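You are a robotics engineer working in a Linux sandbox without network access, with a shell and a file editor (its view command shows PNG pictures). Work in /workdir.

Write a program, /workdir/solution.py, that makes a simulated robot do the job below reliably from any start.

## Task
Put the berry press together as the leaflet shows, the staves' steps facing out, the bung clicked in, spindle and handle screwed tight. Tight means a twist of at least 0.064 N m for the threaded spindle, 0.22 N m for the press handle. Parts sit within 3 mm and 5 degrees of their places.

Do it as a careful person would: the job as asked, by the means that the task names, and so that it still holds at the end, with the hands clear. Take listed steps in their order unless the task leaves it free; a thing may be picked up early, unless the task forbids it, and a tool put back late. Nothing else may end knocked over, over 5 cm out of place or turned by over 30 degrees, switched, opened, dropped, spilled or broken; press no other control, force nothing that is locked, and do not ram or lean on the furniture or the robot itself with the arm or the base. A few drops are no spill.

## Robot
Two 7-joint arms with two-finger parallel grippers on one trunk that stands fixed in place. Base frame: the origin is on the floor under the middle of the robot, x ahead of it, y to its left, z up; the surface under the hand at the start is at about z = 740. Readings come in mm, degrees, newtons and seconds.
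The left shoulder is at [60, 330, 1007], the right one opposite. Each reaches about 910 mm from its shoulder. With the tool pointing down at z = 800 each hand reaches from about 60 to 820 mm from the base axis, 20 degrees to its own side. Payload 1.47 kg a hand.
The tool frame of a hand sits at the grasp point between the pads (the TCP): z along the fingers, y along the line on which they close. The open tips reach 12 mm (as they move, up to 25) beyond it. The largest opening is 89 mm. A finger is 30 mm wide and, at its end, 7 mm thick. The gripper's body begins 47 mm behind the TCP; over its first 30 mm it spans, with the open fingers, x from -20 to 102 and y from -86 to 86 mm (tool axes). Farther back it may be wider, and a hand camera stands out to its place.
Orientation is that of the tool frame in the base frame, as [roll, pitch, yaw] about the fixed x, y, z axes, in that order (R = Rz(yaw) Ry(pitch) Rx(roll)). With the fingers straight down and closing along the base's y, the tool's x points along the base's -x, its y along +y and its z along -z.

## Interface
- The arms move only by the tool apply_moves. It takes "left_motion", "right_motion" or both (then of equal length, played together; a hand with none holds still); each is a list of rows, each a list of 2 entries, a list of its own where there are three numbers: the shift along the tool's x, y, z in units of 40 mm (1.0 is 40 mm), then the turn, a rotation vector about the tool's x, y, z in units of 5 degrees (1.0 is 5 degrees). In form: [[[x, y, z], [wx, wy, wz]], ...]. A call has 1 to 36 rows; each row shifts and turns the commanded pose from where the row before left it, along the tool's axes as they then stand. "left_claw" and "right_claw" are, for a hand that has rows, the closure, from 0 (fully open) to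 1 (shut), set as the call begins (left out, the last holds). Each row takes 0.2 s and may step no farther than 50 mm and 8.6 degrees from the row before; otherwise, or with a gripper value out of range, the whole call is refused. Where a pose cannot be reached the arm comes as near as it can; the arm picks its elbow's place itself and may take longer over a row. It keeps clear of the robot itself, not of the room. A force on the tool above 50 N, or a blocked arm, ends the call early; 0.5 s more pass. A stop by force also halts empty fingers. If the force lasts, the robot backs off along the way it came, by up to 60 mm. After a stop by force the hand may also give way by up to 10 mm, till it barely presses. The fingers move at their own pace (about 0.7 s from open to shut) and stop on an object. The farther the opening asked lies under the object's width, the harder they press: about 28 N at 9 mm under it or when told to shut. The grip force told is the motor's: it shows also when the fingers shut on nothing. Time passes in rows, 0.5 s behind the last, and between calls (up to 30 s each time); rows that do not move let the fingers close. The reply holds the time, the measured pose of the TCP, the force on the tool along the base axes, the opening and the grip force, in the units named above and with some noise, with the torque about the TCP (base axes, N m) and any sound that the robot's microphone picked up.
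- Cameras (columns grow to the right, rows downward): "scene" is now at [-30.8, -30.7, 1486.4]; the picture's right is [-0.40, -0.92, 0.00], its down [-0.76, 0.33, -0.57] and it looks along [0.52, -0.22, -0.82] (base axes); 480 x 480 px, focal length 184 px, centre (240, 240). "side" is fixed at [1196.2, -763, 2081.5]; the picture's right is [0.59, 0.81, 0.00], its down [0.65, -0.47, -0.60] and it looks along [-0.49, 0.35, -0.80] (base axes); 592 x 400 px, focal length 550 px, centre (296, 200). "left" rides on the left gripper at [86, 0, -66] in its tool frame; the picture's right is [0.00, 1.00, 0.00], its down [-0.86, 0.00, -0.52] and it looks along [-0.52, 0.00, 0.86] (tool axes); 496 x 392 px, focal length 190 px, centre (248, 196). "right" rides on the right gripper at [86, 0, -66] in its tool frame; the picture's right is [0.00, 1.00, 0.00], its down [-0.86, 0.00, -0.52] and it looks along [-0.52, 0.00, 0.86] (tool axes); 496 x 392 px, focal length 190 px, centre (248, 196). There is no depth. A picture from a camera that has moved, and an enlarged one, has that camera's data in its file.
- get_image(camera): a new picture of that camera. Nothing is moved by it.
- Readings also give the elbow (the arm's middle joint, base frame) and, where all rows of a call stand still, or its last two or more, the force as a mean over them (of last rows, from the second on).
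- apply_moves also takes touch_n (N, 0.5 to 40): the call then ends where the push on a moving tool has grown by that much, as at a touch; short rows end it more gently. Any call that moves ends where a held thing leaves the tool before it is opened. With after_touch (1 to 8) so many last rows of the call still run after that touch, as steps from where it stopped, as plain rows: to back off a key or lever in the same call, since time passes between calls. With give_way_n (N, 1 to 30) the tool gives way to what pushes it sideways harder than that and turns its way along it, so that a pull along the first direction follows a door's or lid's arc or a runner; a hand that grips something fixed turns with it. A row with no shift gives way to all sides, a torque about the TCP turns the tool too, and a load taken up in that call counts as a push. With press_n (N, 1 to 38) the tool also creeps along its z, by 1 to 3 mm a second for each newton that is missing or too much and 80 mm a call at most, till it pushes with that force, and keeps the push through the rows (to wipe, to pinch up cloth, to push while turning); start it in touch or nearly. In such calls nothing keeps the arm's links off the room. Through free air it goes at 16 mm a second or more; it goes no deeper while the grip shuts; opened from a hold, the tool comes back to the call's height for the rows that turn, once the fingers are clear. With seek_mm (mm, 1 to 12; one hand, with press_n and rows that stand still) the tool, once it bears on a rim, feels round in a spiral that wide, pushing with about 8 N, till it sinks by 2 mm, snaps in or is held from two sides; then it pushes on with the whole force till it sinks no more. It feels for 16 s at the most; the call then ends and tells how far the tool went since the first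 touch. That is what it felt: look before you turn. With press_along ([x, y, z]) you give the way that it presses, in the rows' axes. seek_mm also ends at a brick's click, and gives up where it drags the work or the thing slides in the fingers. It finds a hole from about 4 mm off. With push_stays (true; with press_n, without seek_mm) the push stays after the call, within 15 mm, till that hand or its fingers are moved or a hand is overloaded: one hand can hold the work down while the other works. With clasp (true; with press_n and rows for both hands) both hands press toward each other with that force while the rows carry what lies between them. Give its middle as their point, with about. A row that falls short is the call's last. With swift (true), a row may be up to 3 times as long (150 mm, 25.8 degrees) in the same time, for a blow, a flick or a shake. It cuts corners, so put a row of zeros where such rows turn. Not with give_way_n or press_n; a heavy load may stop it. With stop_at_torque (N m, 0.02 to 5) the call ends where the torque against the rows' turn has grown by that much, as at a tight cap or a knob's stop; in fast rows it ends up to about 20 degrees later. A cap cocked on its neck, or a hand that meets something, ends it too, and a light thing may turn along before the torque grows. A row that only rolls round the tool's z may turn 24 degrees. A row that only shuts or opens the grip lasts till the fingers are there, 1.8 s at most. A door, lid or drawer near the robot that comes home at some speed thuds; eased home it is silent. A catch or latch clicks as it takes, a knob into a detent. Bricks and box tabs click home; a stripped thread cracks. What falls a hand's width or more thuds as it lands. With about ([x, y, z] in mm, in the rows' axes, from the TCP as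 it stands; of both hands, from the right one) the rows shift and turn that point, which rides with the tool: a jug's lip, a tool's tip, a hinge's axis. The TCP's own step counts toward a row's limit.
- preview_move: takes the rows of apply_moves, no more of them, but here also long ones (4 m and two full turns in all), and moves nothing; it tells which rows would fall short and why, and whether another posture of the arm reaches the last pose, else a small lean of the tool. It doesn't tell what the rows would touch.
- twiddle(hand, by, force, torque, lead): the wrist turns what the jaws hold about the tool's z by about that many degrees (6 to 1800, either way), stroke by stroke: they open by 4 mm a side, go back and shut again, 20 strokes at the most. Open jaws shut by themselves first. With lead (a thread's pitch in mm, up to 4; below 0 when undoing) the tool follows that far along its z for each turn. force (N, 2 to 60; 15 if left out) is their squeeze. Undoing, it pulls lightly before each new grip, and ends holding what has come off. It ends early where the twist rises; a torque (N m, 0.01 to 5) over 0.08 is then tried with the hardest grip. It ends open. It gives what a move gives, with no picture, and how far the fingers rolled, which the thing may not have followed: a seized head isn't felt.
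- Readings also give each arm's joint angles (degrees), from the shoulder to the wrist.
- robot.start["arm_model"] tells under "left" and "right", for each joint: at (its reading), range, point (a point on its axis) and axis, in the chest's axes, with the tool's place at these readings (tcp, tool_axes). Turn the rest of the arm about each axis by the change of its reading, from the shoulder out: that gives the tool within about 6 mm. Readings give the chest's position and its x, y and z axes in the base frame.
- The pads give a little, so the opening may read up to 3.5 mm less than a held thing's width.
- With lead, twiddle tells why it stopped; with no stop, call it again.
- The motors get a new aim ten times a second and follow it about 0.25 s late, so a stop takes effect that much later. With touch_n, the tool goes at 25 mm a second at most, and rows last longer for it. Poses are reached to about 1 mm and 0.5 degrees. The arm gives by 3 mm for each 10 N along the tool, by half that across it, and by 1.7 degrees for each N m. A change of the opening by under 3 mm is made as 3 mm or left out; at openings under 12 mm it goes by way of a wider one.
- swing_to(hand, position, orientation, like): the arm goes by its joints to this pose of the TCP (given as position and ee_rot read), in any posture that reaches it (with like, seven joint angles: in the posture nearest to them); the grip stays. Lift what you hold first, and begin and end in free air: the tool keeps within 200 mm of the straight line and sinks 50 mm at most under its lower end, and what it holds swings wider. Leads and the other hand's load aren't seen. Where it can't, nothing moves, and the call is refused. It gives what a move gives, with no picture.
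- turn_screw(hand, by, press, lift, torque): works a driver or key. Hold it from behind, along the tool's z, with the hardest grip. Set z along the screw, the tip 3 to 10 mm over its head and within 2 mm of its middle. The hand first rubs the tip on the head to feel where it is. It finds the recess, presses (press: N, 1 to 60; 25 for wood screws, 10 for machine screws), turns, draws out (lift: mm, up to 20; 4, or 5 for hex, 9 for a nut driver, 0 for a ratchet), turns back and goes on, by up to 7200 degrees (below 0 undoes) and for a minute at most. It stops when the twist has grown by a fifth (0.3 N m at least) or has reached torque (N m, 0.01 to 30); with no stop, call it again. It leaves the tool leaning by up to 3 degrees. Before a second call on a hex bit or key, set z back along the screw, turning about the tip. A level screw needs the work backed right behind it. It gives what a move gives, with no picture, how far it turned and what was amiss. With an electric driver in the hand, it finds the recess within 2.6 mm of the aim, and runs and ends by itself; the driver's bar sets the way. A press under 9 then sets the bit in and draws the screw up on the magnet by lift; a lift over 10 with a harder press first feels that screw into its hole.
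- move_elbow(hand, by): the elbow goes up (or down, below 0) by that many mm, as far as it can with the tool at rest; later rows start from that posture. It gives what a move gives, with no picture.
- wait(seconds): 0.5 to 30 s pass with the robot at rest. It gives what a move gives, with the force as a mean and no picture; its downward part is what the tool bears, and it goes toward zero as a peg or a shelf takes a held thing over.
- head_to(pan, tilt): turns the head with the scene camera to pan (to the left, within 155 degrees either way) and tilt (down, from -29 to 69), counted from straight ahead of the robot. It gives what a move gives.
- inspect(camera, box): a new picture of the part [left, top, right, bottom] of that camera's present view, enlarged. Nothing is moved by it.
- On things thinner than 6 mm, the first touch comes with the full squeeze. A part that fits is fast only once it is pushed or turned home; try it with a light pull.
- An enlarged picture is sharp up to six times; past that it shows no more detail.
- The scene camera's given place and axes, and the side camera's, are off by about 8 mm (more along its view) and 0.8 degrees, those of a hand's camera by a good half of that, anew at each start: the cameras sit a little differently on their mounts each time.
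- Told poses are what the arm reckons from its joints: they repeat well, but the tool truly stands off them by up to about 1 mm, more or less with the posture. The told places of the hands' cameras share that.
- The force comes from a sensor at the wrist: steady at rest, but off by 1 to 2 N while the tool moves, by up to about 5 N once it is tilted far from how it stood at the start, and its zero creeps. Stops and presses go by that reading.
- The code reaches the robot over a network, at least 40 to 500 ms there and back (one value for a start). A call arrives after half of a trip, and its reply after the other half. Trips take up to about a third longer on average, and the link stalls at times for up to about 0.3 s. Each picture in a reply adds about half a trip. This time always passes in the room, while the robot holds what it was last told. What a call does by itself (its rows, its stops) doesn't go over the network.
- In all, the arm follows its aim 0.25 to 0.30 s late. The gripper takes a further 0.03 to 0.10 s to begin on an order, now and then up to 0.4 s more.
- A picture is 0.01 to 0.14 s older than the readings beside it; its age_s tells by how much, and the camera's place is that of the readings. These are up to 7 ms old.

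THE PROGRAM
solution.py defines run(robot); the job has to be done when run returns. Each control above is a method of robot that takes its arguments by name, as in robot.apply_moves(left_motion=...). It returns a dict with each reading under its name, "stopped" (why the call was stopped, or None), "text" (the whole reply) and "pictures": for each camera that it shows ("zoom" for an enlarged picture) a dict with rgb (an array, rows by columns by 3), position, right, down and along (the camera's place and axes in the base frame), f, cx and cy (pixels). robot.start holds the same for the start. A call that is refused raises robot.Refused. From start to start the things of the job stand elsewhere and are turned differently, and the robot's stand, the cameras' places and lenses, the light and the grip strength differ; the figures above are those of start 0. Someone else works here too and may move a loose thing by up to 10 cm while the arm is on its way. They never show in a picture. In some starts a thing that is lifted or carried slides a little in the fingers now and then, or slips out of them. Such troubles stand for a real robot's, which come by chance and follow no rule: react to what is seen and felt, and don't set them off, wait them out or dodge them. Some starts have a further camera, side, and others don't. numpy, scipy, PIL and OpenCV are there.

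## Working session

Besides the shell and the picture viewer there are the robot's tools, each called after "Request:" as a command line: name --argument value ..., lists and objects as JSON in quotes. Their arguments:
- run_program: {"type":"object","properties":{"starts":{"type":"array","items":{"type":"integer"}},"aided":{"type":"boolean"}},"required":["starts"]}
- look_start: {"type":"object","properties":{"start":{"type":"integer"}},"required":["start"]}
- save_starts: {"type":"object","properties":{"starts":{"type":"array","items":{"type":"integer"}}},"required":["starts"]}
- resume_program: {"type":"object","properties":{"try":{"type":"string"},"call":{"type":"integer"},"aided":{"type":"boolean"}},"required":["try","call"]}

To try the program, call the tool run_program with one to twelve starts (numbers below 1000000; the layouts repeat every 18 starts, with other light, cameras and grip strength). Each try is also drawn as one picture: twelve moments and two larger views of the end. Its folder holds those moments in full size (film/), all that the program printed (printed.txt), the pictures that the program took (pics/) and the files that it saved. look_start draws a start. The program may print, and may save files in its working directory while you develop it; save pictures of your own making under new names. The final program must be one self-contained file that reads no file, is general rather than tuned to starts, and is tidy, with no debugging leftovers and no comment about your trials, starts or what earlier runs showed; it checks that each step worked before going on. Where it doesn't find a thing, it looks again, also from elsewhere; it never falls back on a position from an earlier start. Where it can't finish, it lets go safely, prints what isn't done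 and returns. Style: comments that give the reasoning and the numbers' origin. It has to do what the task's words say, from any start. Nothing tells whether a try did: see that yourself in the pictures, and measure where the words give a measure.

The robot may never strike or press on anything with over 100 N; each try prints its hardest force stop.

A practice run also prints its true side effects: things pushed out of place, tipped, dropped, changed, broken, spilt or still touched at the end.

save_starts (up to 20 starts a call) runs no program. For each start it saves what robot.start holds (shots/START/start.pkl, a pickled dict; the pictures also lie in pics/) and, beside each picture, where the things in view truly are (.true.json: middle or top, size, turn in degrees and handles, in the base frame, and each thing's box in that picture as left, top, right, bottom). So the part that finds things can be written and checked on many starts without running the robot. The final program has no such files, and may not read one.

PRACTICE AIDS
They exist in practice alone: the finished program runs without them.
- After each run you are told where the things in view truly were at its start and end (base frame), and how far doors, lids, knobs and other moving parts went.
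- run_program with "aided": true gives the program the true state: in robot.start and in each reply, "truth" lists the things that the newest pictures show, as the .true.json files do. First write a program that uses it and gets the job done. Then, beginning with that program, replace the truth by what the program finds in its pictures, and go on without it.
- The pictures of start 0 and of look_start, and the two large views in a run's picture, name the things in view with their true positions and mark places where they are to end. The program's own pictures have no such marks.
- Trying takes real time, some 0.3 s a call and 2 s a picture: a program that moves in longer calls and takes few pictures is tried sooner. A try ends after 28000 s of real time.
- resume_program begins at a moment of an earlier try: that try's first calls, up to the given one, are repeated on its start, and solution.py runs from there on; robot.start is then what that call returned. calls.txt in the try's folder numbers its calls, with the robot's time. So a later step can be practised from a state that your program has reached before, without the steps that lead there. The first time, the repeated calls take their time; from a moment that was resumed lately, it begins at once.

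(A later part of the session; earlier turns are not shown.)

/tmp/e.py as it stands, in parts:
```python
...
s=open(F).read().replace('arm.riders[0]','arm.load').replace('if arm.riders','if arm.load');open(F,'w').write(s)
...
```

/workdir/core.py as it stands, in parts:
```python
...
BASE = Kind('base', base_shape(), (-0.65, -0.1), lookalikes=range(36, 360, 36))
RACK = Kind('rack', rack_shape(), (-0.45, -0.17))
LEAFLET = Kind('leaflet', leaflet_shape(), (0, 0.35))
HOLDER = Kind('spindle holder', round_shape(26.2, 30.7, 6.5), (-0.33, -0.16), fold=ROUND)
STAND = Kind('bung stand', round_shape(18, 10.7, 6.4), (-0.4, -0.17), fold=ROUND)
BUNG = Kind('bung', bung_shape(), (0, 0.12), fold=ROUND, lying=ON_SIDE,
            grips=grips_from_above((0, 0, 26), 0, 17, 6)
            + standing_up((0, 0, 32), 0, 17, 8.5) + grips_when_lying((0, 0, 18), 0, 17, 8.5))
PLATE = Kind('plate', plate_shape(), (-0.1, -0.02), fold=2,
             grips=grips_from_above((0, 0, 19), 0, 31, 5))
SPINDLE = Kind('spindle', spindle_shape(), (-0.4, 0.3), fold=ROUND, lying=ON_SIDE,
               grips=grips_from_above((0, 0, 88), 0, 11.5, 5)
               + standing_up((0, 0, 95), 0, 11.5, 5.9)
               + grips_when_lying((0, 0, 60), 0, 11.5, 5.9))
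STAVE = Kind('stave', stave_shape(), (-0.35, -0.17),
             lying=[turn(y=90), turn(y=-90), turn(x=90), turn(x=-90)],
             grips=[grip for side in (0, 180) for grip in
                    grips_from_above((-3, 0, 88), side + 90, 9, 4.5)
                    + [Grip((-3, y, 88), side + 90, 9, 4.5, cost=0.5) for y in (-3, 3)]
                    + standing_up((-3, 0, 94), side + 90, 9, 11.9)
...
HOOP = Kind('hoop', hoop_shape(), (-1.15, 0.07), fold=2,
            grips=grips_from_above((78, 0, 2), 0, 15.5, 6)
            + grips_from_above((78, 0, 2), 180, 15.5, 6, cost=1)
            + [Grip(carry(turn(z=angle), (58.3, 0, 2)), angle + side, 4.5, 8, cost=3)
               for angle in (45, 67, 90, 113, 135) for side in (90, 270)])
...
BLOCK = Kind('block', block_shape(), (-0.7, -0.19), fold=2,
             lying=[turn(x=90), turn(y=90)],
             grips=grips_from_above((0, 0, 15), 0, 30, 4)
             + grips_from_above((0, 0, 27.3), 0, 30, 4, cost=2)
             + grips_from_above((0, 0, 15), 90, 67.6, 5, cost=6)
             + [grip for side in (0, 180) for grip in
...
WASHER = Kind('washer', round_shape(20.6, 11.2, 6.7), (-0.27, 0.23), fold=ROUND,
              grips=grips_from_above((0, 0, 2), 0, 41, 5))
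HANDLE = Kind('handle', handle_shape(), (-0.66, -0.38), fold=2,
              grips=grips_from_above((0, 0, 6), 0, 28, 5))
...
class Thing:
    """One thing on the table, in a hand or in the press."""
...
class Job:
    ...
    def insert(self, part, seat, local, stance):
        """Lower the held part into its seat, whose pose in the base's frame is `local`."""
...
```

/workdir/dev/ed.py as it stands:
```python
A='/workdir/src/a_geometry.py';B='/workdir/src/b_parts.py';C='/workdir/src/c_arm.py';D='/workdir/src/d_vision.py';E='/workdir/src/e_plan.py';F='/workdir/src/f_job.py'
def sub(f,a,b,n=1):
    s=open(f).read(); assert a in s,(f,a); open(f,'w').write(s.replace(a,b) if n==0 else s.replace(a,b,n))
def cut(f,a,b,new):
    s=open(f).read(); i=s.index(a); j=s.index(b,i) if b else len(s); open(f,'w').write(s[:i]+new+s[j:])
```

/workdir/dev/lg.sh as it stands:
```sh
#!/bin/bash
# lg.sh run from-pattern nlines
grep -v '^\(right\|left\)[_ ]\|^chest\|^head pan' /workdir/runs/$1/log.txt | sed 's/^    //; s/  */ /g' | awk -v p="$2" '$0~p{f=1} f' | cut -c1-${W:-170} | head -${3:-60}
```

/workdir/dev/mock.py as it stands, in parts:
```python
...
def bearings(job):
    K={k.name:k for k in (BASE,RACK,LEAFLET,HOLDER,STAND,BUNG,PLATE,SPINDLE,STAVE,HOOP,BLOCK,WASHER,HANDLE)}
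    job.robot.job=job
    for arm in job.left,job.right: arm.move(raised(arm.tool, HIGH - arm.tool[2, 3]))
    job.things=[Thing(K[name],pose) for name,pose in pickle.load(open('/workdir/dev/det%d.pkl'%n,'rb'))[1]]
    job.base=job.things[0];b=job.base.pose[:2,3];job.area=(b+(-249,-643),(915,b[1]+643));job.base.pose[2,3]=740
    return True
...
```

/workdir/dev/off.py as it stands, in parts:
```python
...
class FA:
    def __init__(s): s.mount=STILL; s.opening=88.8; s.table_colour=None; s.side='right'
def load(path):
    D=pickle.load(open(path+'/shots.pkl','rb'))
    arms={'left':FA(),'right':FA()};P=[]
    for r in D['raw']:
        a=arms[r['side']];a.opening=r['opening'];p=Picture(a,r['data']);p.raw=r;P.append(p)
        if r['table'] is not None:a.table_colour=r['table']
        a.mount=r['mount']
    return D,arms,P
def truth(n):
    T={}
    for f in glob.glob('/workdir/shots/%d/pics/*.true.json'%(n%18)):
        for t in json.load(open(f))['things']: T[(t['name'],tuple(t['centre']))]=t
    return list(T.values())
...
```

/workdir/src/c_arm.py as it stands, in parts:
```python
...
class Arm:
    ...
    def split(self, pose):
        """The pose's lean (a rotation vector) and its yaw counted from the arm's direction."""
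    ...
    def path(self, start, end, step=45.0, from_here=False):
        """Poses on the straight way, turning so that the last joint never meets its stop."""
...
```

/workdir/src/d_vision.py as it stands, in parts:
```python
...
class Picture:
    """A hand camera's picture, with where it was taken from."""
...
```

```bash
cd /workdir && dev/lg.sh 023_start121 '== the bung' 90
```

```text
[17] ===== the bung 52.7
[17] pick bung [553.16 -46.64 748.55] right grip 8 cost 5.45 27.14 [598. 6.08 770.1 ] yaw [-2.46 14.8 0. ] 159.58
[18] sight 0.73 [ 0.58 -0.31 0. ] 0.22
[18] lookalike bung [0.73, 0.62]
[18] gripped 15.5 [ 0.2 -0.1 0.3] [0.57 0.25]
[18] deliver [598. 6.08 770.1 ] 27.14 [-15. 0. 0.] 238.01
[19] held 0.67 [-0.81 -0.66 0.49] [ 1.71 1.41 -0.34]
[19] lost 0.0 [597.4 6.8 822.6] _elbow: [289.8, -211.0, 1154.8]
stopped in row 17 (right hand): the held thing left the tool; the commanded pose is now the measured one
Setback in fitting the bung: the bung has slipped out of the fingers.
[31] lookalike bung [0.68, 0.52]
[31] find bung [0.68] [606.16 19.75 748.55] [ 76. 64.68 -76. ]
[31] pick bung [606.16 19.75 748.55] right grip 5 cost 2.25 11.05 [603.33 -73.9 783.52] yaw [54.29 -8.79 0. ] 229.89
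[32] sight 0.0 [0. 0. 0.] 0.0
[32] lookalike bung [0.0, -0.03]
Setback in fitting the bung: the bung is not where it was.
[44] find bung [0.37] [602.69 0.88 758. ] [0. 0. 9.32]
Setback in fitting the bung: no loose bung is in sight.
[56] lookalike bung [0.4, 0.3]
[56] find bung [0.38] [ 577.86 -440.26 748.55] [-72.52 67.14 72.52]
Setback in fitting the bung: there is no way to get the bung to its seat.
[68] lookalike bung [0.44, 0.37]
[68] find bung [0.39] [593.41 24.32 748.55] [-63.46 72.82 63.46]
[68] pick bung [593.41 24.32 748.55] left grip 5 cost 2.35 11.0 [608.3 -16.16 783.52] yaw [-54.48 7.52 0. ] 109.72
[69] view 0.81 [ 456.09 -193.44 741.46]
[70] view 0.87 [ 450.87 -194.92 742.3 ]
[71] view 0.88 [ 459.48 -196.68 742.58]
[72] view 0.8 [ 460.75 -200.24 742.14]
[73] view 0.87 [ 456.42 -206.1 742.43]
[73] mount 0.79 [ 454.83 -199.99 740. ] [ 4.88 -0.65 2.1 ] [ 0.04 0.3 -0.57]
[73] mount 0.79 [ 454.83 -199.99 740. ] [ 4.86 -0.64 2.09] [ 0.04 0.3 -0.58]
[74] sight 0.59 [11.78 -9.35 0. ] 1.26
[74] lookalike bung [0.59, 0.5]
Setback in fitting the bung: the bung lies otherwise than it seemed.
[74] pick bung [605.58 14.91 748.55] left grip 5 cost 2.36 11.0 [608.3 -16.16 783.52] yaw [-54.3 8.72 0. ] 108.69
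[75] sight 0.6 [-0.4 0.02 0. ] 0.17
[75] lookalike bung [0.6, 0.51]
[75] gripped 16.1 [-0.1 0.7 0.7] [0.47 0.25]
[75] deliver [608.3 -16.16 783.52] 11.0 [-30.31 17.5 0. ] 272.27
[76] held 0.65 [-2.51 -1.18 1.75] [ 0.17 3.93 -0.52]
Setback in fitting the bung: the bung has shifted in the fingers.
[76] deliver [ 245.08 -153.73 771.08] 23.59 [-44.32 -25.38 -0. ] 188.47
[77] held 0.54 [-3.08 1.04 2.9 ] [0.99 1.05 0.71]
[77] set down 0.78 [-0.4 0.5 0.5]
[77] pick bung [ 258. -174. 748.55] left grip 5 cost 2.04 11.08 [ 300.16 -164.3 783.52] yaw [-47.63 -27.5 -0. ] 188.97
[78] sight 0.61 [-0.02 1.82 0. ] 0.56
[78] lookalike bung [0.61, 0.51]
[78] gripped 16.1 [-0.2 0.8 0.9] [1.03 0.34]
[78] deliver [ 300.16 -164.3 783.52] 11.08 [ 17.5 -30.31 0. ] 94.09
[78] short [21.26 45.86] idth: 0.0
Setback in fitting the bung: the left arm fell short of its aim.
[78] deliver [332.67 -13.9 783.52] 11.15 [33.81 -9.06 0. ] 126.59
[78] short [132.68 38.27] dth: 0.0
Setback in fitting the bung: the left arm fell short of its aim.
[78] deliver [323.43 -8.57 783.52] 11.2 [ 24.75 -24.75 0. ] 97.11
[78] short [125.71 34.95] dth: 0.0
Setback in fitting the bung: the left arm fell short of its aim.
[78] deliver [363.43 -68.57 783.52] 11.45 [ 24.75 -24.75 0. ] 97.72
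[78] short [95.16 34.56] dth: 0.0
Setback in fitting the bung: the left arm fell short of its aim.
[78] deliver [318.1 0.67 783.52] 11.76 [ 9.06 -33.81 0. ] 66.91
[78] short [125.78 52.53] dth: 0.0
Setback in fitting the bung: the left arm fell short of its aim.
[78] deliver [358.1 -59.33 783.52] 11.93 [ 9.06 -33.81 0. ] 67.56
[78] short [92.04 51.4 ] 0
Setback in fitting the bung: the left arm fell short of its aim.
[78] deliver [ 297.4 -154. 783.52] 12.05 [ -0. -35. -0.] 63.87
[78] short [39.98 63.09] dth: 0.0
Setback in fitting the bung: the left arm fell short of its aim.
[78] deliver [ 332.57 -139.43 783.52] 12.19 [-24.75 24.75 0. ] 284.86
[79] held 0.55 [-0.5 -0.37 0.06] [-1.11 -2.06 1.38]
[79] set down -2.6 [0. 0.4 1.2]
[79] pick bung [ 318. -154. 758.] right grip 0 cost 0.02 0.53 direct yaw [-0. 0. 0.] 175.7
[79] short [663.76 100.11] h: 0.0
[80] sight 0.68 [3.01 1.73 0. ] 0.0
[80] gripped 16.1 [-0.7 -0.6 0.3] [1.01 0.37]
[80] deliver seat 0.53 [-0. 0. 0.] 187.32
[80] short [132.35 20.07] dth: 16.1
[81] held 0.66 [-0.98 -0.82 3.76] [ 0.27 -2.94 -0.08]
[82] press 0.87 [ 455.26 -199.96 740. ] 0.01
[83] press 0.85 [ 455.17 -199.92 740. ] 0.05
[83] insert [0. 0.] -0.65 [-1.1 -0.2 0.9] [ 0.54 -0.25]
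[84] seated bung 0.77 -0.38 2.44 [ 0.1 -2.09 0. ]
[84] short [132.12 20.07] idth: 0.0
[84] top 2.8 [-0.8 -0.1 0.4]
[84] click 10 [ 372.6 -199.6 826. ] [-2.6 -2.1 9.7] []
[84] click 18 [ 374.2 -199.2 826.1] [-4.4 -2.3 17.7] []
[84] click 25 [ 375. -198.6 826. ] [-5.7 -2.6 24.9] []
[84] click 30 [ 376. -198.1 826.2] [-6.7 -2.6 30.1] []
[84] click 34 [ 377. -197.8 826.3] [-6.7 -2.5 34.5] []
```

```bash
cd /workdir && dev/lg.sh 023_start122 '== stave 1' 42; grep -c . runs/023_start122/log.txt; for r in runs/023_*; do echo $r; grep -h '^Setback' $r/log.txt | grep -v 'the handle: the handle has slipped\|the spindle: the spindle has slipped' | sed 's/Setback in fitting //' | cut -c1-90 | uniq -c; done
```

```text
[79] ===== stave 1 638.2
[79] pick stave [507.47 4.94 798.3 ] right grip 0 cost 0.23 1.48 direct yaw [-0. 0. 0.] 226.53
[80] sight 0.78 [-0.03 0.43 0. ] 0.54
[80] lookalike stave [0.78, 0.61]
[80] gripped 9.2 [-0.2 0. 0.5] [0.94 0.37]
[80] lost 0.0 [510.6 4.5 972.6] [182.8, -264.9, 1270.0]
stopped in row 3 (right hand): the held thing left the tool; the commanded pose is now the measured one
Setback in fitting stave 1: the stave has slipped out of the fingers.
[92] lookalike block [0.32, 0.29]
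[92] find block [0.13] [ 248.09 -811.3 754.85] [90. -0.05 -0.05]
[92] lookalike stave [0.38, 0.34]
[92] find stave [0.28, 0.36] [507.27 6.66 797.37] [ -2.64 -1.16 170.86]
[92] pick stave [558.08 -1.22 798.3 ] right grip 0 cost 0.25 1.48 direct yaw [-0. 0. 0.] 230.09
[93] sight 0.79 [-0.32 0.77 0. ] 0.8
[93] lookalike stave [0.79, 0.66]
[93] touch [-0.44 -0.37 39.3 ] [0. 0. 1.2]
[93] touch [-0.64 -0.17 39.3 ] [ 0. -0.3 0.9]
Setback in fitting stave 1: the right hand met something on its way down.
[105] find block [0.81] [294.39 168.43 756.9 ] [ 0. 0. 165.35]
[105] lookalike stave [0.42, 0.33]
[105] find stave [0.31, 0.63] [510.1 5.47 798.19] [ 1.03 0.91 173.76]
[105] pick stave [558.02 -0.1 798.3 ] right grip 0 cost 0.25 1.48 direct yaw [-0. 0. 0.] 229.39
[106] sight 0.77 [ 0.1 -0.16 0. ] 1.16
[106] lookalike stave [0.77, 0.64]
[106] touch [ 0.01 -0.01 39.3 ] [-0.2 0. 1. ]
[106] touch [-0.19 -0.21 39.3 ] [ 0.1 -0.1 0.7]
Setback in fitting stave 1: the right hand met something on its way down.
[118] lookalike stave [0.4, 0.3]
[118] find stave [0.29, 0.45] [508.7 1.9 797.33] [ 1.93 -0.56 176.08]
[118] pick stave [558.07 -0.33 798.3 ] right grip 0 cost 0.25 1.48 direct yaw [-0. 0. 0.] 230.54
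[119] sight 0.8 [-0.12 -0.07 0. ] 1.17
[119] lookalike stave [0.8, 0.64]
[119] touch [-0.28 -0.51 39.1 ] [-0.1 0.5 0.6]
[119] touch [ 0.12 -0.21 39.2 ] [0.1 0.5 0.9]
Setback in fitting stave 1: the right hand met something on its way down.
[131] lookalike stave [0.36, 0.33]
[131] find stave [0.21, 0.47] [508.62 7.26 784.32] [ 0.64 19.19 170.2 ]
[131] pick stave [558.2 -0.47 798.3 ] right grip 0 cost 0.25 1.48 direct yaw [-0. 0. 0.] 229.27
[132] sight 0.79 [-0.29 -0.04 -0. ] 0.01
[132] lookalike stave [0.79, 0.65]
[132] touch [ 0.72 -0.4 39.2 ] [0.1 0.3 0.1]
[132] touch [ 0.52 -0.6 39.2 ] [0.1 0.2 0.8]
187
runs/023_start109
      1 the handle: the handle would not enter its seat.
      1 the handle: the handle lies otherwise than it seemed.
runs/023_start110
      5 the spindle: the spindle would not enter its seat.
runs/023_start111
      1 the bung: the bung has slipped out of the fingers.
      1 the bung: the bung lies otherwise than it seemed.
      1 the bung: the bung is not where it was.
      1 the spindle: the spindle would not enter its seat.
      1 the spindle: the spindle lies otherwise than it seemed.
runs/023_start112
      1 the handle: the handle would not enter its seat.
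runs/023_start113
      3 the bung: the left arm fell short of its aim.
      2 stave 7: stave 7 would not enter its seat.
      3 stave 7: the right hand met something on its way down.
      4 stave 10: the left arm fell short of its aim.
      2 the hoop: the hoop has slipped out of the fingers.
      1 the upper block: the left arm fell short of its aim.
runs/023_start114
      1 the plate: the plate has slipped out of the fingers.
      1 the spindle: the spindle would not enter its seat.
runs/023_start115
      1 stave 6: the fingers did not get the stave.
      1 stave 7: the fingers did not get the stave.
      1 the handle: the handle would not enter its seat.
      2 the handle: the handle lies otherwise than it seemed.
runs/023_start118
      1 the bung: the right arm fell short of its aim.
runs/023_start119
      1 the bung: the bung has slipped out of the fingers.
      1 the bung: the bung lies otherwise than it seemed.
      1 stave 4: stave 4 would not enter its seat.
      1 the handle: the fingers did not get the handle.
runs/023_start120
      1 the bung: the right arm fell short of its aim.
      1 the plate: the fingers did not get the plate.
      1 the spindle: the spindle would not enter its seat.
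runs/023_start121
      1 the bung: the bung has slipped out of the fingers.
      1 the bung: the bung is not where it was.
      1 the bung: no loose bung is in sight.
      1 the bung: there is no way to get the bung to its seat.
      1 the bung: the bung lies otherwise than it seemed.
      1 the bung: the bung has shifted in the fingers.
      7 the bung: the left arm fell short of its aim.
      3 the bung: the bung did not click in.
runs/023_start122
      1 the bung: the fingers did not get the bung.
      1 the plate: the plate would not enter its seat.
      1 the plate: the plate has slipped out of the fingers.
      1 stave 1: the stave has slipped out of the fingers.
      6 stave 1: the right hand met something on its way down.
```

```bash
cd /workdir && python3 - <<'E'
import sys;sys.path.insert(0,'/workdir/dev')
from ed import *
cut('/workdir/dev/off.py',"def load(path):","def truth(n)",'''class Lazy:
    """pictures of a run, loaded on demand (run dirs from 023 on)"""
    def __init__(s,path):
        s.raw=pickle.load(open(path+'/shots.pkl','rb'))['raw'];s.cache={};s.arms={'left':FA(),'right':FA()}
        s.files=sorted((f for f in glob.glob(path+'/pics/*.png') if '/000_' not in f),key=lambda f:int(f.split('/')[-1].split('_')[0]))
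    def __len__(s): return len(s.raw)
    def __getitem__(s,i):
        r=s.raw[i];a=s.arms[r['side']];a.opening=r['opening'];a.mount=r['mount'];a.side=r['side']
        if r['table'] is not None:a.table_colour=r['table']
        if i not in s.cache:
            r['data']['rgb']=cv2.imread(s.files[i])[...,::-1].copy();p=Picture(a,r['data']);p.raw=r;s.cache[i]=p
        return s.cache[i]
    def things(s,i):
        return [Thing(KINDS[n],p) for n,p,h in s.raw[i]['things']]
KINDS={k.name:k for k in (BASE,RACK,LEAFLET,HOLDER,STAND,BUNG,PLATE,SPINDLE,STAVE,HOOP,BLOCK,WASHER,HANDLE)}
def load(path):
    D=pickle.load(open(path+'/shots.pkl','rb'))
    arms={'left':FA(),'right':FA()};P=[]
    for r in D['raw']:
        a=arms[r['side']];a.opening=r['opening'];p=Picture(a,r['data']);p.raw=r;P.append(p)
        if r['table'] is not None:a.table_colour=r['table']
        a.mount=r['mount']
    return D,arms,P
''')
E
for r in 111 113 114 119 122; do echo "## $r"; grep -v '^\(right\|left\)[_ ]\|^chest\|^head pan' runs/023_start$r/log.txt | sed 's/^    //; s/  */ /g' | grep -B3 -A3 '\] lost' | grep -v 'lookalike\|^Setback\|spindle' | cut -c1-120 | head -24; done
```

```text
## 111
[23] gripped 16.0 [ 0. -4. -0.7] [0.92 0.17]
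[23] deliver [ 350.16 -212.3 783.52] 11.09 [ 17.5 -30.31 0. ] 91.85
[23] lost 0.0 [ 338.5 -215.1 919.6] 5.9, -347.1, 1271.0]
heard: thud
stopped in row 13 (left hand): the held thing left the tool; the commanded pose is now the measured one
--
[67] insert [ 0.9 -2.7] 5.01 [-0.7 0.6 0.6] [-0.79 -0.01]
[67] insert [ 2.3 -1.6] 5.21 [-5. 1.4 1.2] [-0.49 -0.41]
[67] lost 0.0 [ 506.8 -250.5 1010.3] t_elbow: [83.2, -261.1, 1296.0]
stopped in row 3 (right hand): the held thing left the tool; the commanded pose is now the measured one
[80] sight 0.8 [0.69 0.29 0. ] 0.0
[80] gripped 11.2 [-0.7 1.5 0. ] [0.96 0.31]
[80] lost 0.0 [ 507.7 -251.7 991.9] t_elbow: [88.1, -320.9, 1302.9]
stopped in row 2 (right hand): the held thing left the tool; the commanded pose is now the measured one
[93] sight 0.82 [0.44 0.42 0. ] 0.0
[93] gripped 11.5 [-0.4 -1.1 0.1] [1.12 0.35]
[93] lost 0.0 [ 507.4 -248.2 991.3] t_elbow: [91.0, -326.1, 1302.9]
stopped in row 2 (right hand): the held thing left the tool; the commanded pose is now the measured one
--
[106] sight 0.75 [ 0.49 -0.86 0. ] 0.0
[106] gripped 11.5 [-0.1 0. -0.1] [0.39 0.07]
[106] lost 0.0 [ 507.6 -251.3 990.8] t_elbow: [89.9, -334.1, 1302.9]
stopped in row 2 (right hand): the held thing left the tool; the commanded pose is now the measured one
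--
## 113
[163] pick hoop [ 563.7 -525.37 748.45] right grip 0 cost 0.38 2.22 direct yaw [0. 0. 0.] 103.9
[164] sight 0.9 [ 0.23 -0.34 0. ] 0.35
[164] gripped 16.0 [ 1.1 -0.4 0.5] [0.22 0.22]
[164] lost 0.0 [ 563.2 -448. 901.9] t_elbow: [174.0, -344.9, 1280.9]
stopped in row 3 (right hand): the held thing left the tool; the commanded pose is now the measured one
[176] find hoop [0.67] [ 563.36 -525.5 748.45] [ 0. 0. 90.32]
--
[177] sight 0.89 [ 0.12 -0.7 0. ] 0.36
[177] gripped 16.0 [1. 0.1 0.7] [0.34 0.12]
[177] deliver seat 2.22 [-0. 0. 0.] 276.27
[177] lost 0.0 [ 560.2 -444.1 938.6] 5.0, -363.9, 1287.1]
heard: thud
stopped in row 3 (right hand): the held thing left the tool; the commanded pose is now the measured one
## 114
[31] pick plate [ 520.06 -338.55 757. ] right grip 0 cost 0.06 0.36 direct yaw [-0. 0. 0.] 191.71
[32] sight 0.86 [0.66 0.67 0. ] 0.01
[32] gripped 30.7 [-0.4 -0.4 0. ] [0.35 0.26]
[32] lost 0.0 [ 520.1 -337.9 918.9] _elbow: [117.0, -331.9, 1299.0]
stopped in row 3 (right hand): the held thing left the tool; the commanded pose is now the measured one
[44] find plate [0.75] [ 521.22 -334.5 757. ] [0. 0. 9.8]
--
[53] insert [ 0.9 -2.7] 5.92 [-0.7 0.8 0.2] [-0.22 0.73]
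[53] insert [ 2.3 -1.6] 5.92 [-1.7 0.4 0.3] [-0.12 0.63]
[53] lost 0.0 [ 606.1 -149.9 1020.4] : [209.1, -298.9, 1263.0]
stopped in row 3 (right hand): the held thing left the tool; the commanded pose is now the measured one
--
[66] sight 0.83 [ 0.8 -0.44 0. ] 0.0
[66] gripped 11.5 [-1.9 1. 1.5] [0.39 0.37]
[66] lost 0.0 [ 606.4 -149.9 940.4] : [199.0, -251.8, 1259.1]
stopped in row 1 (right hand): the held thing left the tool; the commanded pose is now the measured one
--
[79] sight 0.83 [ 0.59 -0.32 0. ] 0.0
[79] gripped 11.5 [-0.6 -0.8 0.2] [0.65 0.24]
[79] lost 0.0 [ 608.2 -149.4 990.8] t_elbow: [204.0, -290.0, 1265.0]
stopped in row 2 (right hand): the held thing left the tool; the commanded pose is now the measured one
[92] sight 0.7 [0.48 0.02 0. ] 0.0
[92] gripped 11.5 [-0.8 -0.4 0.2] [0.82 0.43]
[92] lost 0.0 [ 608.3 -150.8 994.9] t_elbow: [194.0, -259.1, 1263.0]
## 119
[18] gripped 16.4 [-0.1 -0.2 -0.2] [1.47 0.23]
[18] deliver [376. -72. 766.82] 23.41 [-0. 0. 0.] 140.77
[19] held 0.64 [-1.57 0.47 -0.01] [ 0.79 1.83 -0.7 ]
[19] lost 0.0 [376.6 -71. 787. ] elbow: [142.0, -277.1, 1287.9]
stopped in row 24 (right hand): the held thing left the tool; the commanded pose is now the measured one
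## 122
[58] press 0.89 [ 454.61 -200.82 740. ] 0.05
[58] insert [0. 0.] 9.97 [-0.2 0.1 0.9] [0.07 0.6 ]
[58] pushed 10.17 [-0.6 0. 1.2]
[58] lost 0.0 [ 455. -198.3 819.8] e tool's z of: [240.0, -110.0]
stopped in row 3 (right hand): the force on the tool changed by as much as was asked; the commanded pose now lies on the
[70] find plate [0.34, 0.85, 0.85] [ 454.81 -200.95 778.63] [ -0.61 1.45 -89.86]
--
[80] sight 0.78 [-0.03 0.43 0. ] 0.54
[80] gripped 9.2 [-0.2 0. 0.5] [0.94 0.37]
[80] lost 0.0 [510.6 4.5 972.6] [182.8, -264.9, 1270.0]
stopped in row 3 (right hand): the held thing left the tool; the commanded pose is now the measured one
```

```bash
cd /workdir && wc -l src/*.py && cat src/a_geometry.py src/b_parts.py
```

```text
  185 src/a_geometry.py
  287 src/b_parts.py
  216 src/c_arm.py
  439 src/d_vision.py
  200 src/e_plan.py
  640 src/f_job.py
 1967 total
"""Put the berry press together.

Every part has a small CAD-like model. The hand cameras find the parts by matching the
models' edges, a planner picks grips that are within reach and clear of the neighbours, and
each part is set in by touch. The right hand assembles. The left hand only passes on what
the right cannot reach, by way of a free spot on the table.

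Lengths are in mm, angles in degrees, forces in N. A pose is a 4 x 4 matrix.
"""
import copy
import re
from collections import namedtuple

import cv2
import numpy as np
from scipy.spatial import ConvexHull, cKDTree
from scipy.spatial.transform import Rotation

TABLE = 740.0                       # height of the table top, from the task


class Setback(Exception):
    """A step did not work; looking again and retrying may cure it."""


class Awkward(Setback):
    """The hand cannot do it from this stance; it takes a new plan, but no new look."""


class Impasse(Exception):
    """The job cannot go on."""


# ------------------------------------------------------------------------------ geometry

def shift(x=0.0, y=0.0, z=0.0):
    pose = np.eye(4)
    pose[:3, 3] = x, y, z
    return pose


def turn(x=0.0, y=0.0, z=0.0):
    """The pose turned by the rotation vector (x, y, z)."""
    pose = np.eye(4)
    pose[:3, :3] = Rotation.from_rotvec([x, y, z], degrees=True).as_matrix()
    return pose


def inverse(pose):
    return np.linalg.inv(pose)


def carry(pose, points):
    """Points given in the frame `pose`, expressed in its parent frame."""
    return np.asarray(points, float) @ pose[:3, :3].T + pose[:3, 3]


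def rotation_vector(pose):
    return Rotation.from_matrix(pose[:3, :3]).as_rotvec(degrees=True)


def gap(a, b):
    """Distance and angle between two poses."""
    step = inverse(a) @ b
    return np.linalg.norm(step[:3, 3]), np.linalg.norm(rotation_vector(step))


def raised(pose, height):
    return shift(z=height) @ pose


def box_corners(low, high):
    return np.array([(x, y, z) for x in (low[0], high[0]) for y in (low[1], high[1])
                     for z in (low[2], high[2])], float)


STILL = np.eye(4)
DOWN = turn(y=180)                  # fingers down, camera on the robot's side


def tool_pose(position, yaw, tilt=0.0):
    """Fingers down, turned by `yaw`; a positive `tilt` lifts the camera's side."""
    return shift(*position) @ turn(z=yaw) @ DOWN @ turn(y=tilt)


class Shape:
    """A model: sharp edges and cylinders to be seen, convex solids to hide and to touch."""

    def __init__(self, spacing=3.0):
        self.spacing = spacing
        self.points, self.tangents = np.zeros((0, 3)), np.zeros((0, 3))
        self.cylinders = []         # their outline depends on where the eye is
        self.solids = []            # (corners, planes) of what blocks the view
        self.skin = np.zeros((0, 3))

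    def _edge(self, points, tangents, at):
        self.points = np.vstack([self.points, carry(at, points)])
        self.tangents = np.vstack([self.tangents, tangents @ at[:3, :3].T])

    def line(self, start, end, at=STILL):
        start, span = np.array(start, float), np.subtract(end, start)
        length = np.linalg.norm(span)
        count = max(1, int(length / self.spacing))
        along = np.arange(1, count + 1)[:, None] / (count + 1)
        self._edge(start + along * span, np.tile(span / length, (count, 1)), at)

    def ring(self, radius, z, at=STILL):
        angles = np.linspace(0, 2 * np.pi, int(np.clip(2.5 * radius, 20, 72)), endpoint=False)
        c, s = np.cos(angles), np.sin(angles)
        self._edge(np.c_[radius * c, radius * s, z + 0 * c], np.c_[-s, c, 0 * c], at)

    def solid(self, corners, at=STILL, hides=True):
        corners = carry(at, corners)
        hull = ConvexHull(corners)
        if hides:
            self.solids.append((corners, np.unique(hull.equations.round(3), axis=0)))
        # Points on its faces, so close that no part of the gripper slips between them.
        points, pitch = [corners], max(4.0, 0.8 * self.spacing)
        for a, b, c in corners[hull.simplices]:
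            count = int(max(np.linalg.norm(v) for v in (b - a, c - a, c - b)) / pitch) + 1
            i, j = np.nonzero(np.add.outer(np.arange(count + 1), np.arange(count + 1)) <= count)
            points.append(a + np.outer(i / count, b - a) + np.outer(j / count, c - a))
        points = np.vstack([self.skin] + points)
        self.skin = points[np.unique(np.round(points / pitch), axis=0, return_index=True)[1]]

    def box(self, low, high, at=STILL):
        corners = box_corners(low, high)
        self.solid(corners, at)
        for i in range(8):
            for bit in (1, 2, 4):
                if not i & bit:
                    self.line(corners[i], corners[i | bit], at)

    def disc(self, radius, bottom, top, at=STILL, hides=True):
        """A round solid with no edges of its own."""
        angles = np.linspace(0, 2 * np.pi, 24, endpoint=False)
        self.solid([(radius * np.cos(a), radius * np.sin(a), z)
                    for a in angles for z in (bottom, top)], at, hides)

    def wall(self, inner, outer, bottom, top, hides=True):
        """A ring-shaped solid, made of 24 straight pieces."""
        half = inner * np.tan(np.pi / 24)
        for k in range(24):
            self.solid(box_corners((inner, -half, bottom), (outer, half, top)),
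                       turn(z=15 * k), hides)

    def cylinder(self, radius, bottom, top, at=STILL, rims=True):
        self.disc(radius, bottom, top, at)
        self.cylinders.append((*carry(at, [(0, 0, bottom), (0, 0, top)]), radius))
        if rims:
            self.ring(radius, bottom, at)
            self.ring(radius, top, at)

    def edges(self, eye):
        """Edge points and their directions, with the cylinders' outlines as seen from `eye`."""
        points, tangents = [self.points], [self.tangents]
        for start, end, radius in self.cylinders:
            length = np.linalg.norm(end - start)
            axis = (end - start) / length
            toward = eye - start - axis * ((eye - start) @ axis)
            distance = np.linalg.norm(toward)
            if distance < 1.5 * radius:
                continue
            toward, cosine = toward / distance, radius / distance
            aside = np.cross(axis, toward) * np.sqrt(1 - cosine ** 2)
            count = max(2, int(length / self.spacing))
            spine = start + np.arange(1, count + 1)[:, None] / (count + 1) * (end - start)
            for sign in (1, -1):
                points.append(spine + radius * (cosine * toward + sign * aside))
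                tangents.append(np.tile(axis, (count, 1)))
        return np.vstack(points), np.vstack(tangents)

    def hides(self, points, eye):
        """For each point, whether one of the solids stands between it and the eye."""
        hidden = np.zeros(len(points), bool)
        for _, planes in self.solids:
            # The solid is shrunk by 0.3 mm, so that it does not hide its own edges.
            room = -planes[:, 3] - 0.3 - points @ planes[:, :3].T
            rate = (eye - points) @ planes[:, :3].T
            crossing = room / np.where(abs(rate) < 1e-9, 1e-9, rate)
            enters = np.where(rate < 0, crossing, 0).max(1)
            leaves = np.where(rate >= 0, crossing, 1).min(1)
            hidden |= np.maximum(enters, 0) < np.minimum(leaves, 1)
        return hidden


# --------------------------------------------------------------------------------- parts
# Sizes were measured on the parts. Each model's origin is the middle of its underside when
# it stands as in the press.

ALONG_X = turn(y=90)                # lays a cylinder's axis along x


def base_shape():
    """The spout points along x."""
    shape = Shape(spacing=6)
    for k in range(10):
        pocket = turn(z=18 + 36 * k)
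        for side in (-12.3, 12.3):
            shape.line((48, side, 40), (62, side, 40), pocket)
        for radius, half, z in ((65.3, 20, 42), (63, 12, 42), (46, 12, 41.3), (42.8, 12, 41.3)):
            shape.line((radius, -half, z), (radius, half, z), pocket)
        shape.solid(box_corners((42.8, -14, 20), (65.3, 14, 40)), pocket)
    shape.cylinder(9, 20, 50, rims=False)
    shape.ring(9, 50)
    shape.ring(4, 50)
    shape.ring(98.65, 30.1)
    shape.ring(94.5, 30.7)
    shape.ring(9.3, 24, shift(83))
    shape.ring(6.2, 24, shift(83))
    shape.cylinder(5.7, 98, 113, shift(z=9) @ ALONG_X, rims=False)
    shape.ring(5.7, 113, shift(z=9) @ ALONG_X)
    shape.disc(98.6, 0, 20)
    shape.wall(94.5, 98.6, 20, 30.7, hides=False)
    shape.wall(63, 68, 38, 42, hides=False)
    return shape


def round_shape(radius, height, hole=None):
    shape = Shape()
    shape.cylinder(radius, 0, height)
    if hole:
        shape.ring(hole, height)
        shape.ring(hole, 0)
    return shape


def bung_shape():
    """A spool with a short peg under it."""
    shape = Shape(spacing=1.5)
    shape.cylinder(5.75, 0, 4.6, rims=False)
    shape.cylinder(8.55, 4.6, 8.5, rims=False)
    shape.cylinder(7.05, 12, 29, rims=False)
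    shape.cylinder(8.55, 32.5, 36, rims=False)
    shape.disc(7, 8, 33)
    for radius, z in ((5.75, 0), (8.55, 4.6), (8.2, 36.4)):
        shape.ring(radius, z)
    return shape


def plate_shape():
    shape = round_shape(40.6, 15.5)
    shape.box((-35, -15.35, 15.5), (35, 15.35, 34))
    shape.ring(10.5, 34)
    return shape


def spindle_shape():
    shape = Shape()
    shape.cylinder(5.9, 8, 110, rims=False)
    shape.disc(4, 0, 113)
    shape.ring(4.8, 113)
    return shape


def stave_shape():
    """The step is on the +x side."""
    shape = Shape(spacing=4)
    outline = [(-7.4, 0), (7.4, 0), (7.4, 79.5), (1.45, 79.5), (1.45, 100.7), (-2, 104.6),
               (-7.4, 104.6)]
    for (x0, z0), (x1, z1) in zip(outline, outline[1:] + outline[:1]):
        shape.line((x0, -11.9, z0), (x0, 11.9, z0))
        for y in (-11.9, 11.9):
            shape.line((x0, y, z0), (x1, y, z1))
    shape.solid(box_corners((-7.4, -11.9, 0), (7.4, 11.9, 79.5)))
    shape.solid([(x, y, z) for x, z in outline[3:] + [(-7.4, 78), (1.45, 78)]
                 for y in (-11.9, 11.9)])
    return shape


def hoop_shape():
    shape = Shape()
    for radius in (58, 60.7):
        shape.ring(radius, 0)
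        shape.ring(radius, 16.9)
    shape.wall(58.1, 60.5, 0, 16.9)
    for side in (0, 180):
        shape.box((60.7, -7.5, 1.6), (88.3, 7.5, 15.5), turn(z=side))
    return shape


def block_shape():
    shape = Shape()
    shape.box((-33.8, -14.85, 0), (33.8, 14.85, 33.8))
    shape.ring(7.3, 33.8)
    shape.ring(7.3, 0)
    return shape


def handle_shape():
    """A threaded hub with two arms along x."""
    shape = round_shape(13.7, 26, 6.2)
    for side in (0, 180):
        arm = turn(z=side) @ shift(z=15.8) @ ALONG_X
        shape.cylinder(5.3, 14, 41, arm, rims=False)
        shape.cylinder(7.75, 45.5, 52, arm, rims=False)
        shape.disc(5.3, 41, 54.5, arm)
        shape.line((54.5, -4, 15.8), (54.5, 4, 15.8), turn(z=side))
    return shape


def rack_shape():
    shape = Shape(spacing=6)
    shape.box((-48, -135, 0), (48, 135, 27.8))
    return shape


def leaflet_shape():
    """A board that leans back along x from its lower edge, on a foot plate. It is taken a
    little larger than it is (424 mm wide), since it is located less well than the parts."""
    shape = Shape(spacing=10)
    shape.solid([(x + depth, y, z) for x, z in ((0, 0), (149, 272)) for depth in (-4, 4)
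                 for y in (-220, 220)])
    shape.solid(box_corners((0, -212, 0), (190, 212, 2)))
    return shape


def tip_length(opening):
    """How far the fingertips reach beyond the TCP: the jaws swing on links."""
    return np.interp(opening, (0, 18, 31, 45, 62, 88.8), (24.7, 25.3, 25, 23.6, 21, 12.5))


PAD = 16.0                          # half the width of a finger


class Grip:
    """A way to hold a part: `tool` is the tool's pose in the part's frame."""

    def __init__(self, point, across, width, play, tilt=0.0, corner=0.0, cost=0.0):
        """The fingertips' edge, at `corner` from its middle, lies on `point`. With `across`
        0 the jaws close along the part's y. `play` is the room on each side when letting go."""
        self.tool = tool_pose(point, across, tilt) @ shift(-corner, 0, -tip_length(width))
        self.width, self.cost = width, cost
        self.wide = min(width + 18, 88)
        self.loose = min(width + 2 * play, 88)


def grips_from_above(point, across, width, play, cost=0.0):
    """The straight grip, and leaning ones for a part that is hard to get at."""
    grips = [Grip(point, across, width, play, cost=cost)]
    for tilt in (15, -15, 30, -30):
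        # The lower corner of the pad goes no deeper than the straight grip's edge.
        corner = carry(shift(*point) @ turn(z=across), (np.sign(tilt) * 9, 0, 0))
        grips.append(Grip(corner, across, width, play, tilt, -np.sign(tilt) * PAD,
                          cost + abs(tilt) / 5))
    return grips


def standing_up(point, across, width, below):
    """The grip that stands up a part lying on its side facing `across`, `below` mm under
    `point`. It leans by 55 degrees, as far as the wrist clears the table; after a quarter turn
    the part is upright and the tool leans 35 degrees the other way."""
    corner = carry(shift(*point) @ turn(z=across), (min(below - 1.5, 12), 0, 0))
    return [Grip(corner, across, width, 8, -35, -PAD, cost=2)]


def grips_when_lying(point, across, width, below):
    """Grips from above on such a part, to move it to where there is room to stand it up."""
    lying = shift(*point) @ turn(z=across) @ turn(y=-90)
    grips = [grip for side in (0, 180) for grip in
             grips_from_above((0, 0, -min(below - 1.5, 12)), side, width, 6, cost=2)]
    for grip in grips:
        grip.tool = lying @ grip.tool
    return grips


class Kind:
    """What is known of one sort of thing."""

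    def __init__(self, name, shape, colour, grips=(), fold=1, lying=(), lookalikes=(180,)):
        """`colour` is its brightness and its blue over red, as logarithms against the table
        around it. It looks the same `fold` times in a turn about z, and nearly so after the
        turns in `lookalikes`. `lying` lists the rotations, besides upright, in which it can
        rest."""
        self.name, self.shape, self.grips, self.fold = name, shape, list(grips), fold
        self.colour, self.lookalikes = np.array(colour), lookalikes
        self.symmetries = [turn(z=360 * k / fold) for k in range(fold)]
        self.rests = [STILL]
        for rotation in lying:
            skin = carry(rotation, shape.skin)
            x, y, _ = (skin.min(0) + skin.max(0)) / 2
            self.rests.append(shift(-x, -y, -skin[:, 2].min()) @ rotation)
        self.middle = (shape.skin.min(0) + shape.skin.max(0)) / 2
        self.radius = np.linalg.norm(shape.skin - self.middle, axis=1).max()


ROUND = 24                          # a round part is tried in steps of 15 degrees
ON_SIDE = [turn(y=90)]

BASE = Kind('base', base_shape(), (-0.65, -0.1), lookalikes=range(36, 360, 36))
RACK = Kind('rack', rack_shape(), (-0.45, -0.17))
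LEAFLET = Kind('leaflet', leaflet_shape(), (0, 0.35))
HOLDER = Kind('spindle holder', round_shape(26.2, 30.7, 6.5), (-0.33, -0.16), fold=ROUND)
STAND = Kind('bung stand', round_shape(18, 10.7, 6.4), (-0.4, -0.17), fold=ROUND)
BUNG = Kind('bung', bung_shape(), (0, 0.12), fold=ROUND, lying=ON_SIDE,
            grips=grips_from_above((0, 0, 26), 0, 17, 6)
            + standing_up((0, 0, 32), 0, 17, 8.5) + grips_when_lying((0, 0, 18), 0, 17, 8.5))
PLATE = Kind('plate', plate_shape(), (-0.1, -0.02), fold=2,
             grips=grips_from_above((0, 0, 19), 0, 31, 5))
SPINDLE = Kind('spindle', spindle_shape(), (-0.4, 0.3), fold=ROUND, lying=ON_SIDE,
               grips=grips_from_above((0, 0, 88), 0, 11.5, 5)
               + standing_up((0, 0, 95), 0, 11.5, 5.9)
               + grips_when_lying((0, 0, 60), 0, 11.5, 5.9))
STAVE = Kind('stave', stave_shape(), (-0.35, -0.17),
             lying=[turn(y=90), turn(y=-90), turn(x=90), turn(x=-90)],
             grips=[grip for side in (0, 180) for grip in
                    grips_from_above((-3, 0, 88), side + 90, 9, 4.5)
                    + [Grip((-3, y, 88), side + 90, 9, 4.5, cost=0.5) for y in (-3, 3)]
                    + standing_up((-3, 0, 94), side + 90, 9, 11.9)
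                    + standing_up((0, 0, 90), side, 23.8, 7.4)
                    + grips_when_lying((0, 0, 50), side + 90, 14.8, 11.9)
                    + grips_when_lying((0, 0, 50), side, 23.8, 7.4)])
# The hoop goes on by a lug. Its wall serves to bring it nearer when no lug is in reach.
HOOP = Kind('hoop', hoop_shape(), (-1.15, 0.07), fold=2,
            grips=grips_from_above((78, 0, 2), 0, 15.5, 6)
            + grips_from_above((78, 0, 2), 180, 15.5, 6, cost=1)
            + [Grip(carry(turn(z=angle), (58.3, 0, 2)), angle + side, 4.5, 8, cost=3)
               for angle in (45, 67, 90, 113, 135) for side in (90, 270)])
# The spindle's tip meets the palm unless the lower block is held by its top 6.5 mm.
BLOCK = Kind('block', block_shape(), (-0.7, -0.19), fold=2,
             lying=[turn(x=90), turn(y=90)],
             grips=grips_from_above((0, 0, 15), 0, 30, 4)
             + grips_from_above((0, 0, 27.3), 0, 30, 4, cost=2)
             + grips_from_above((0, 0, 15), 90, 67.6, 5, cost=6)
             + [grip for side in (0, 180) for grip in
                standing_up((0, 0, 24), side + 90, 67.6, 14.85)
                + standing_up((0, 0, 24), side, 30, 33.8)
                + grips_when_lying((0, 0, 17), side + 90, 67.6, 14.85)
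                + grips_when_lying((0, 0, 17), side, 30, 33.8)])
WASHER = Kind('washer', round_shape(20.6, 11.2, 6.7), (-0.27, 0.23), fold=ROUND,
              grips=grips_from_above((0, 0, 2), 0, 41, 5))
HANDLE = Kind('handle', handle_shape(), (-0.66, -0.38), fold=2,
              grips=grips_from_above((0, 0, 6), 0, 28, 5))

RACK_SLOTS = [shift(x, 54 * k, 6) for x in (25, -25) for k in range(-2, 3)]
HOLDER_SLOT = shift(z=4.8)


class Thing:
    """One thing on the table, in a hand or in the press."""

    def __init__(self, kind, pose=STILL, host=None):
        """With a `host` (the rack, the holder, a hand or the base) it moves along with that."""
        self.kind, self.host, self.riders = kind, None, []
        self.local = pose
        self.put(pose, host)
        self.haunts = []            # (host, pose in it): where to look first if it goes missing
        self.decoys = []            # where it seemed to be from afar, but was not

    @property
    def pose(self):
        return self.host.pose @ self.local if self.host else self.local

    @pose.setter
    def pose(self, pose):
        self.local = inverse(self.host.pose) @ pose if self.host else pose

    def put(self, pose, host=None):
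        if self.host:
            self.host.riders.remove(self)
        self.host = host
        if host:
            host.riders.append(self)
        self.pose = pose

    @property
    def middle(self):
        return carry(self.pose, self.kind.middle)

    def skin(self):
        return carry(self.pose, self.kind.shape.skin)
```

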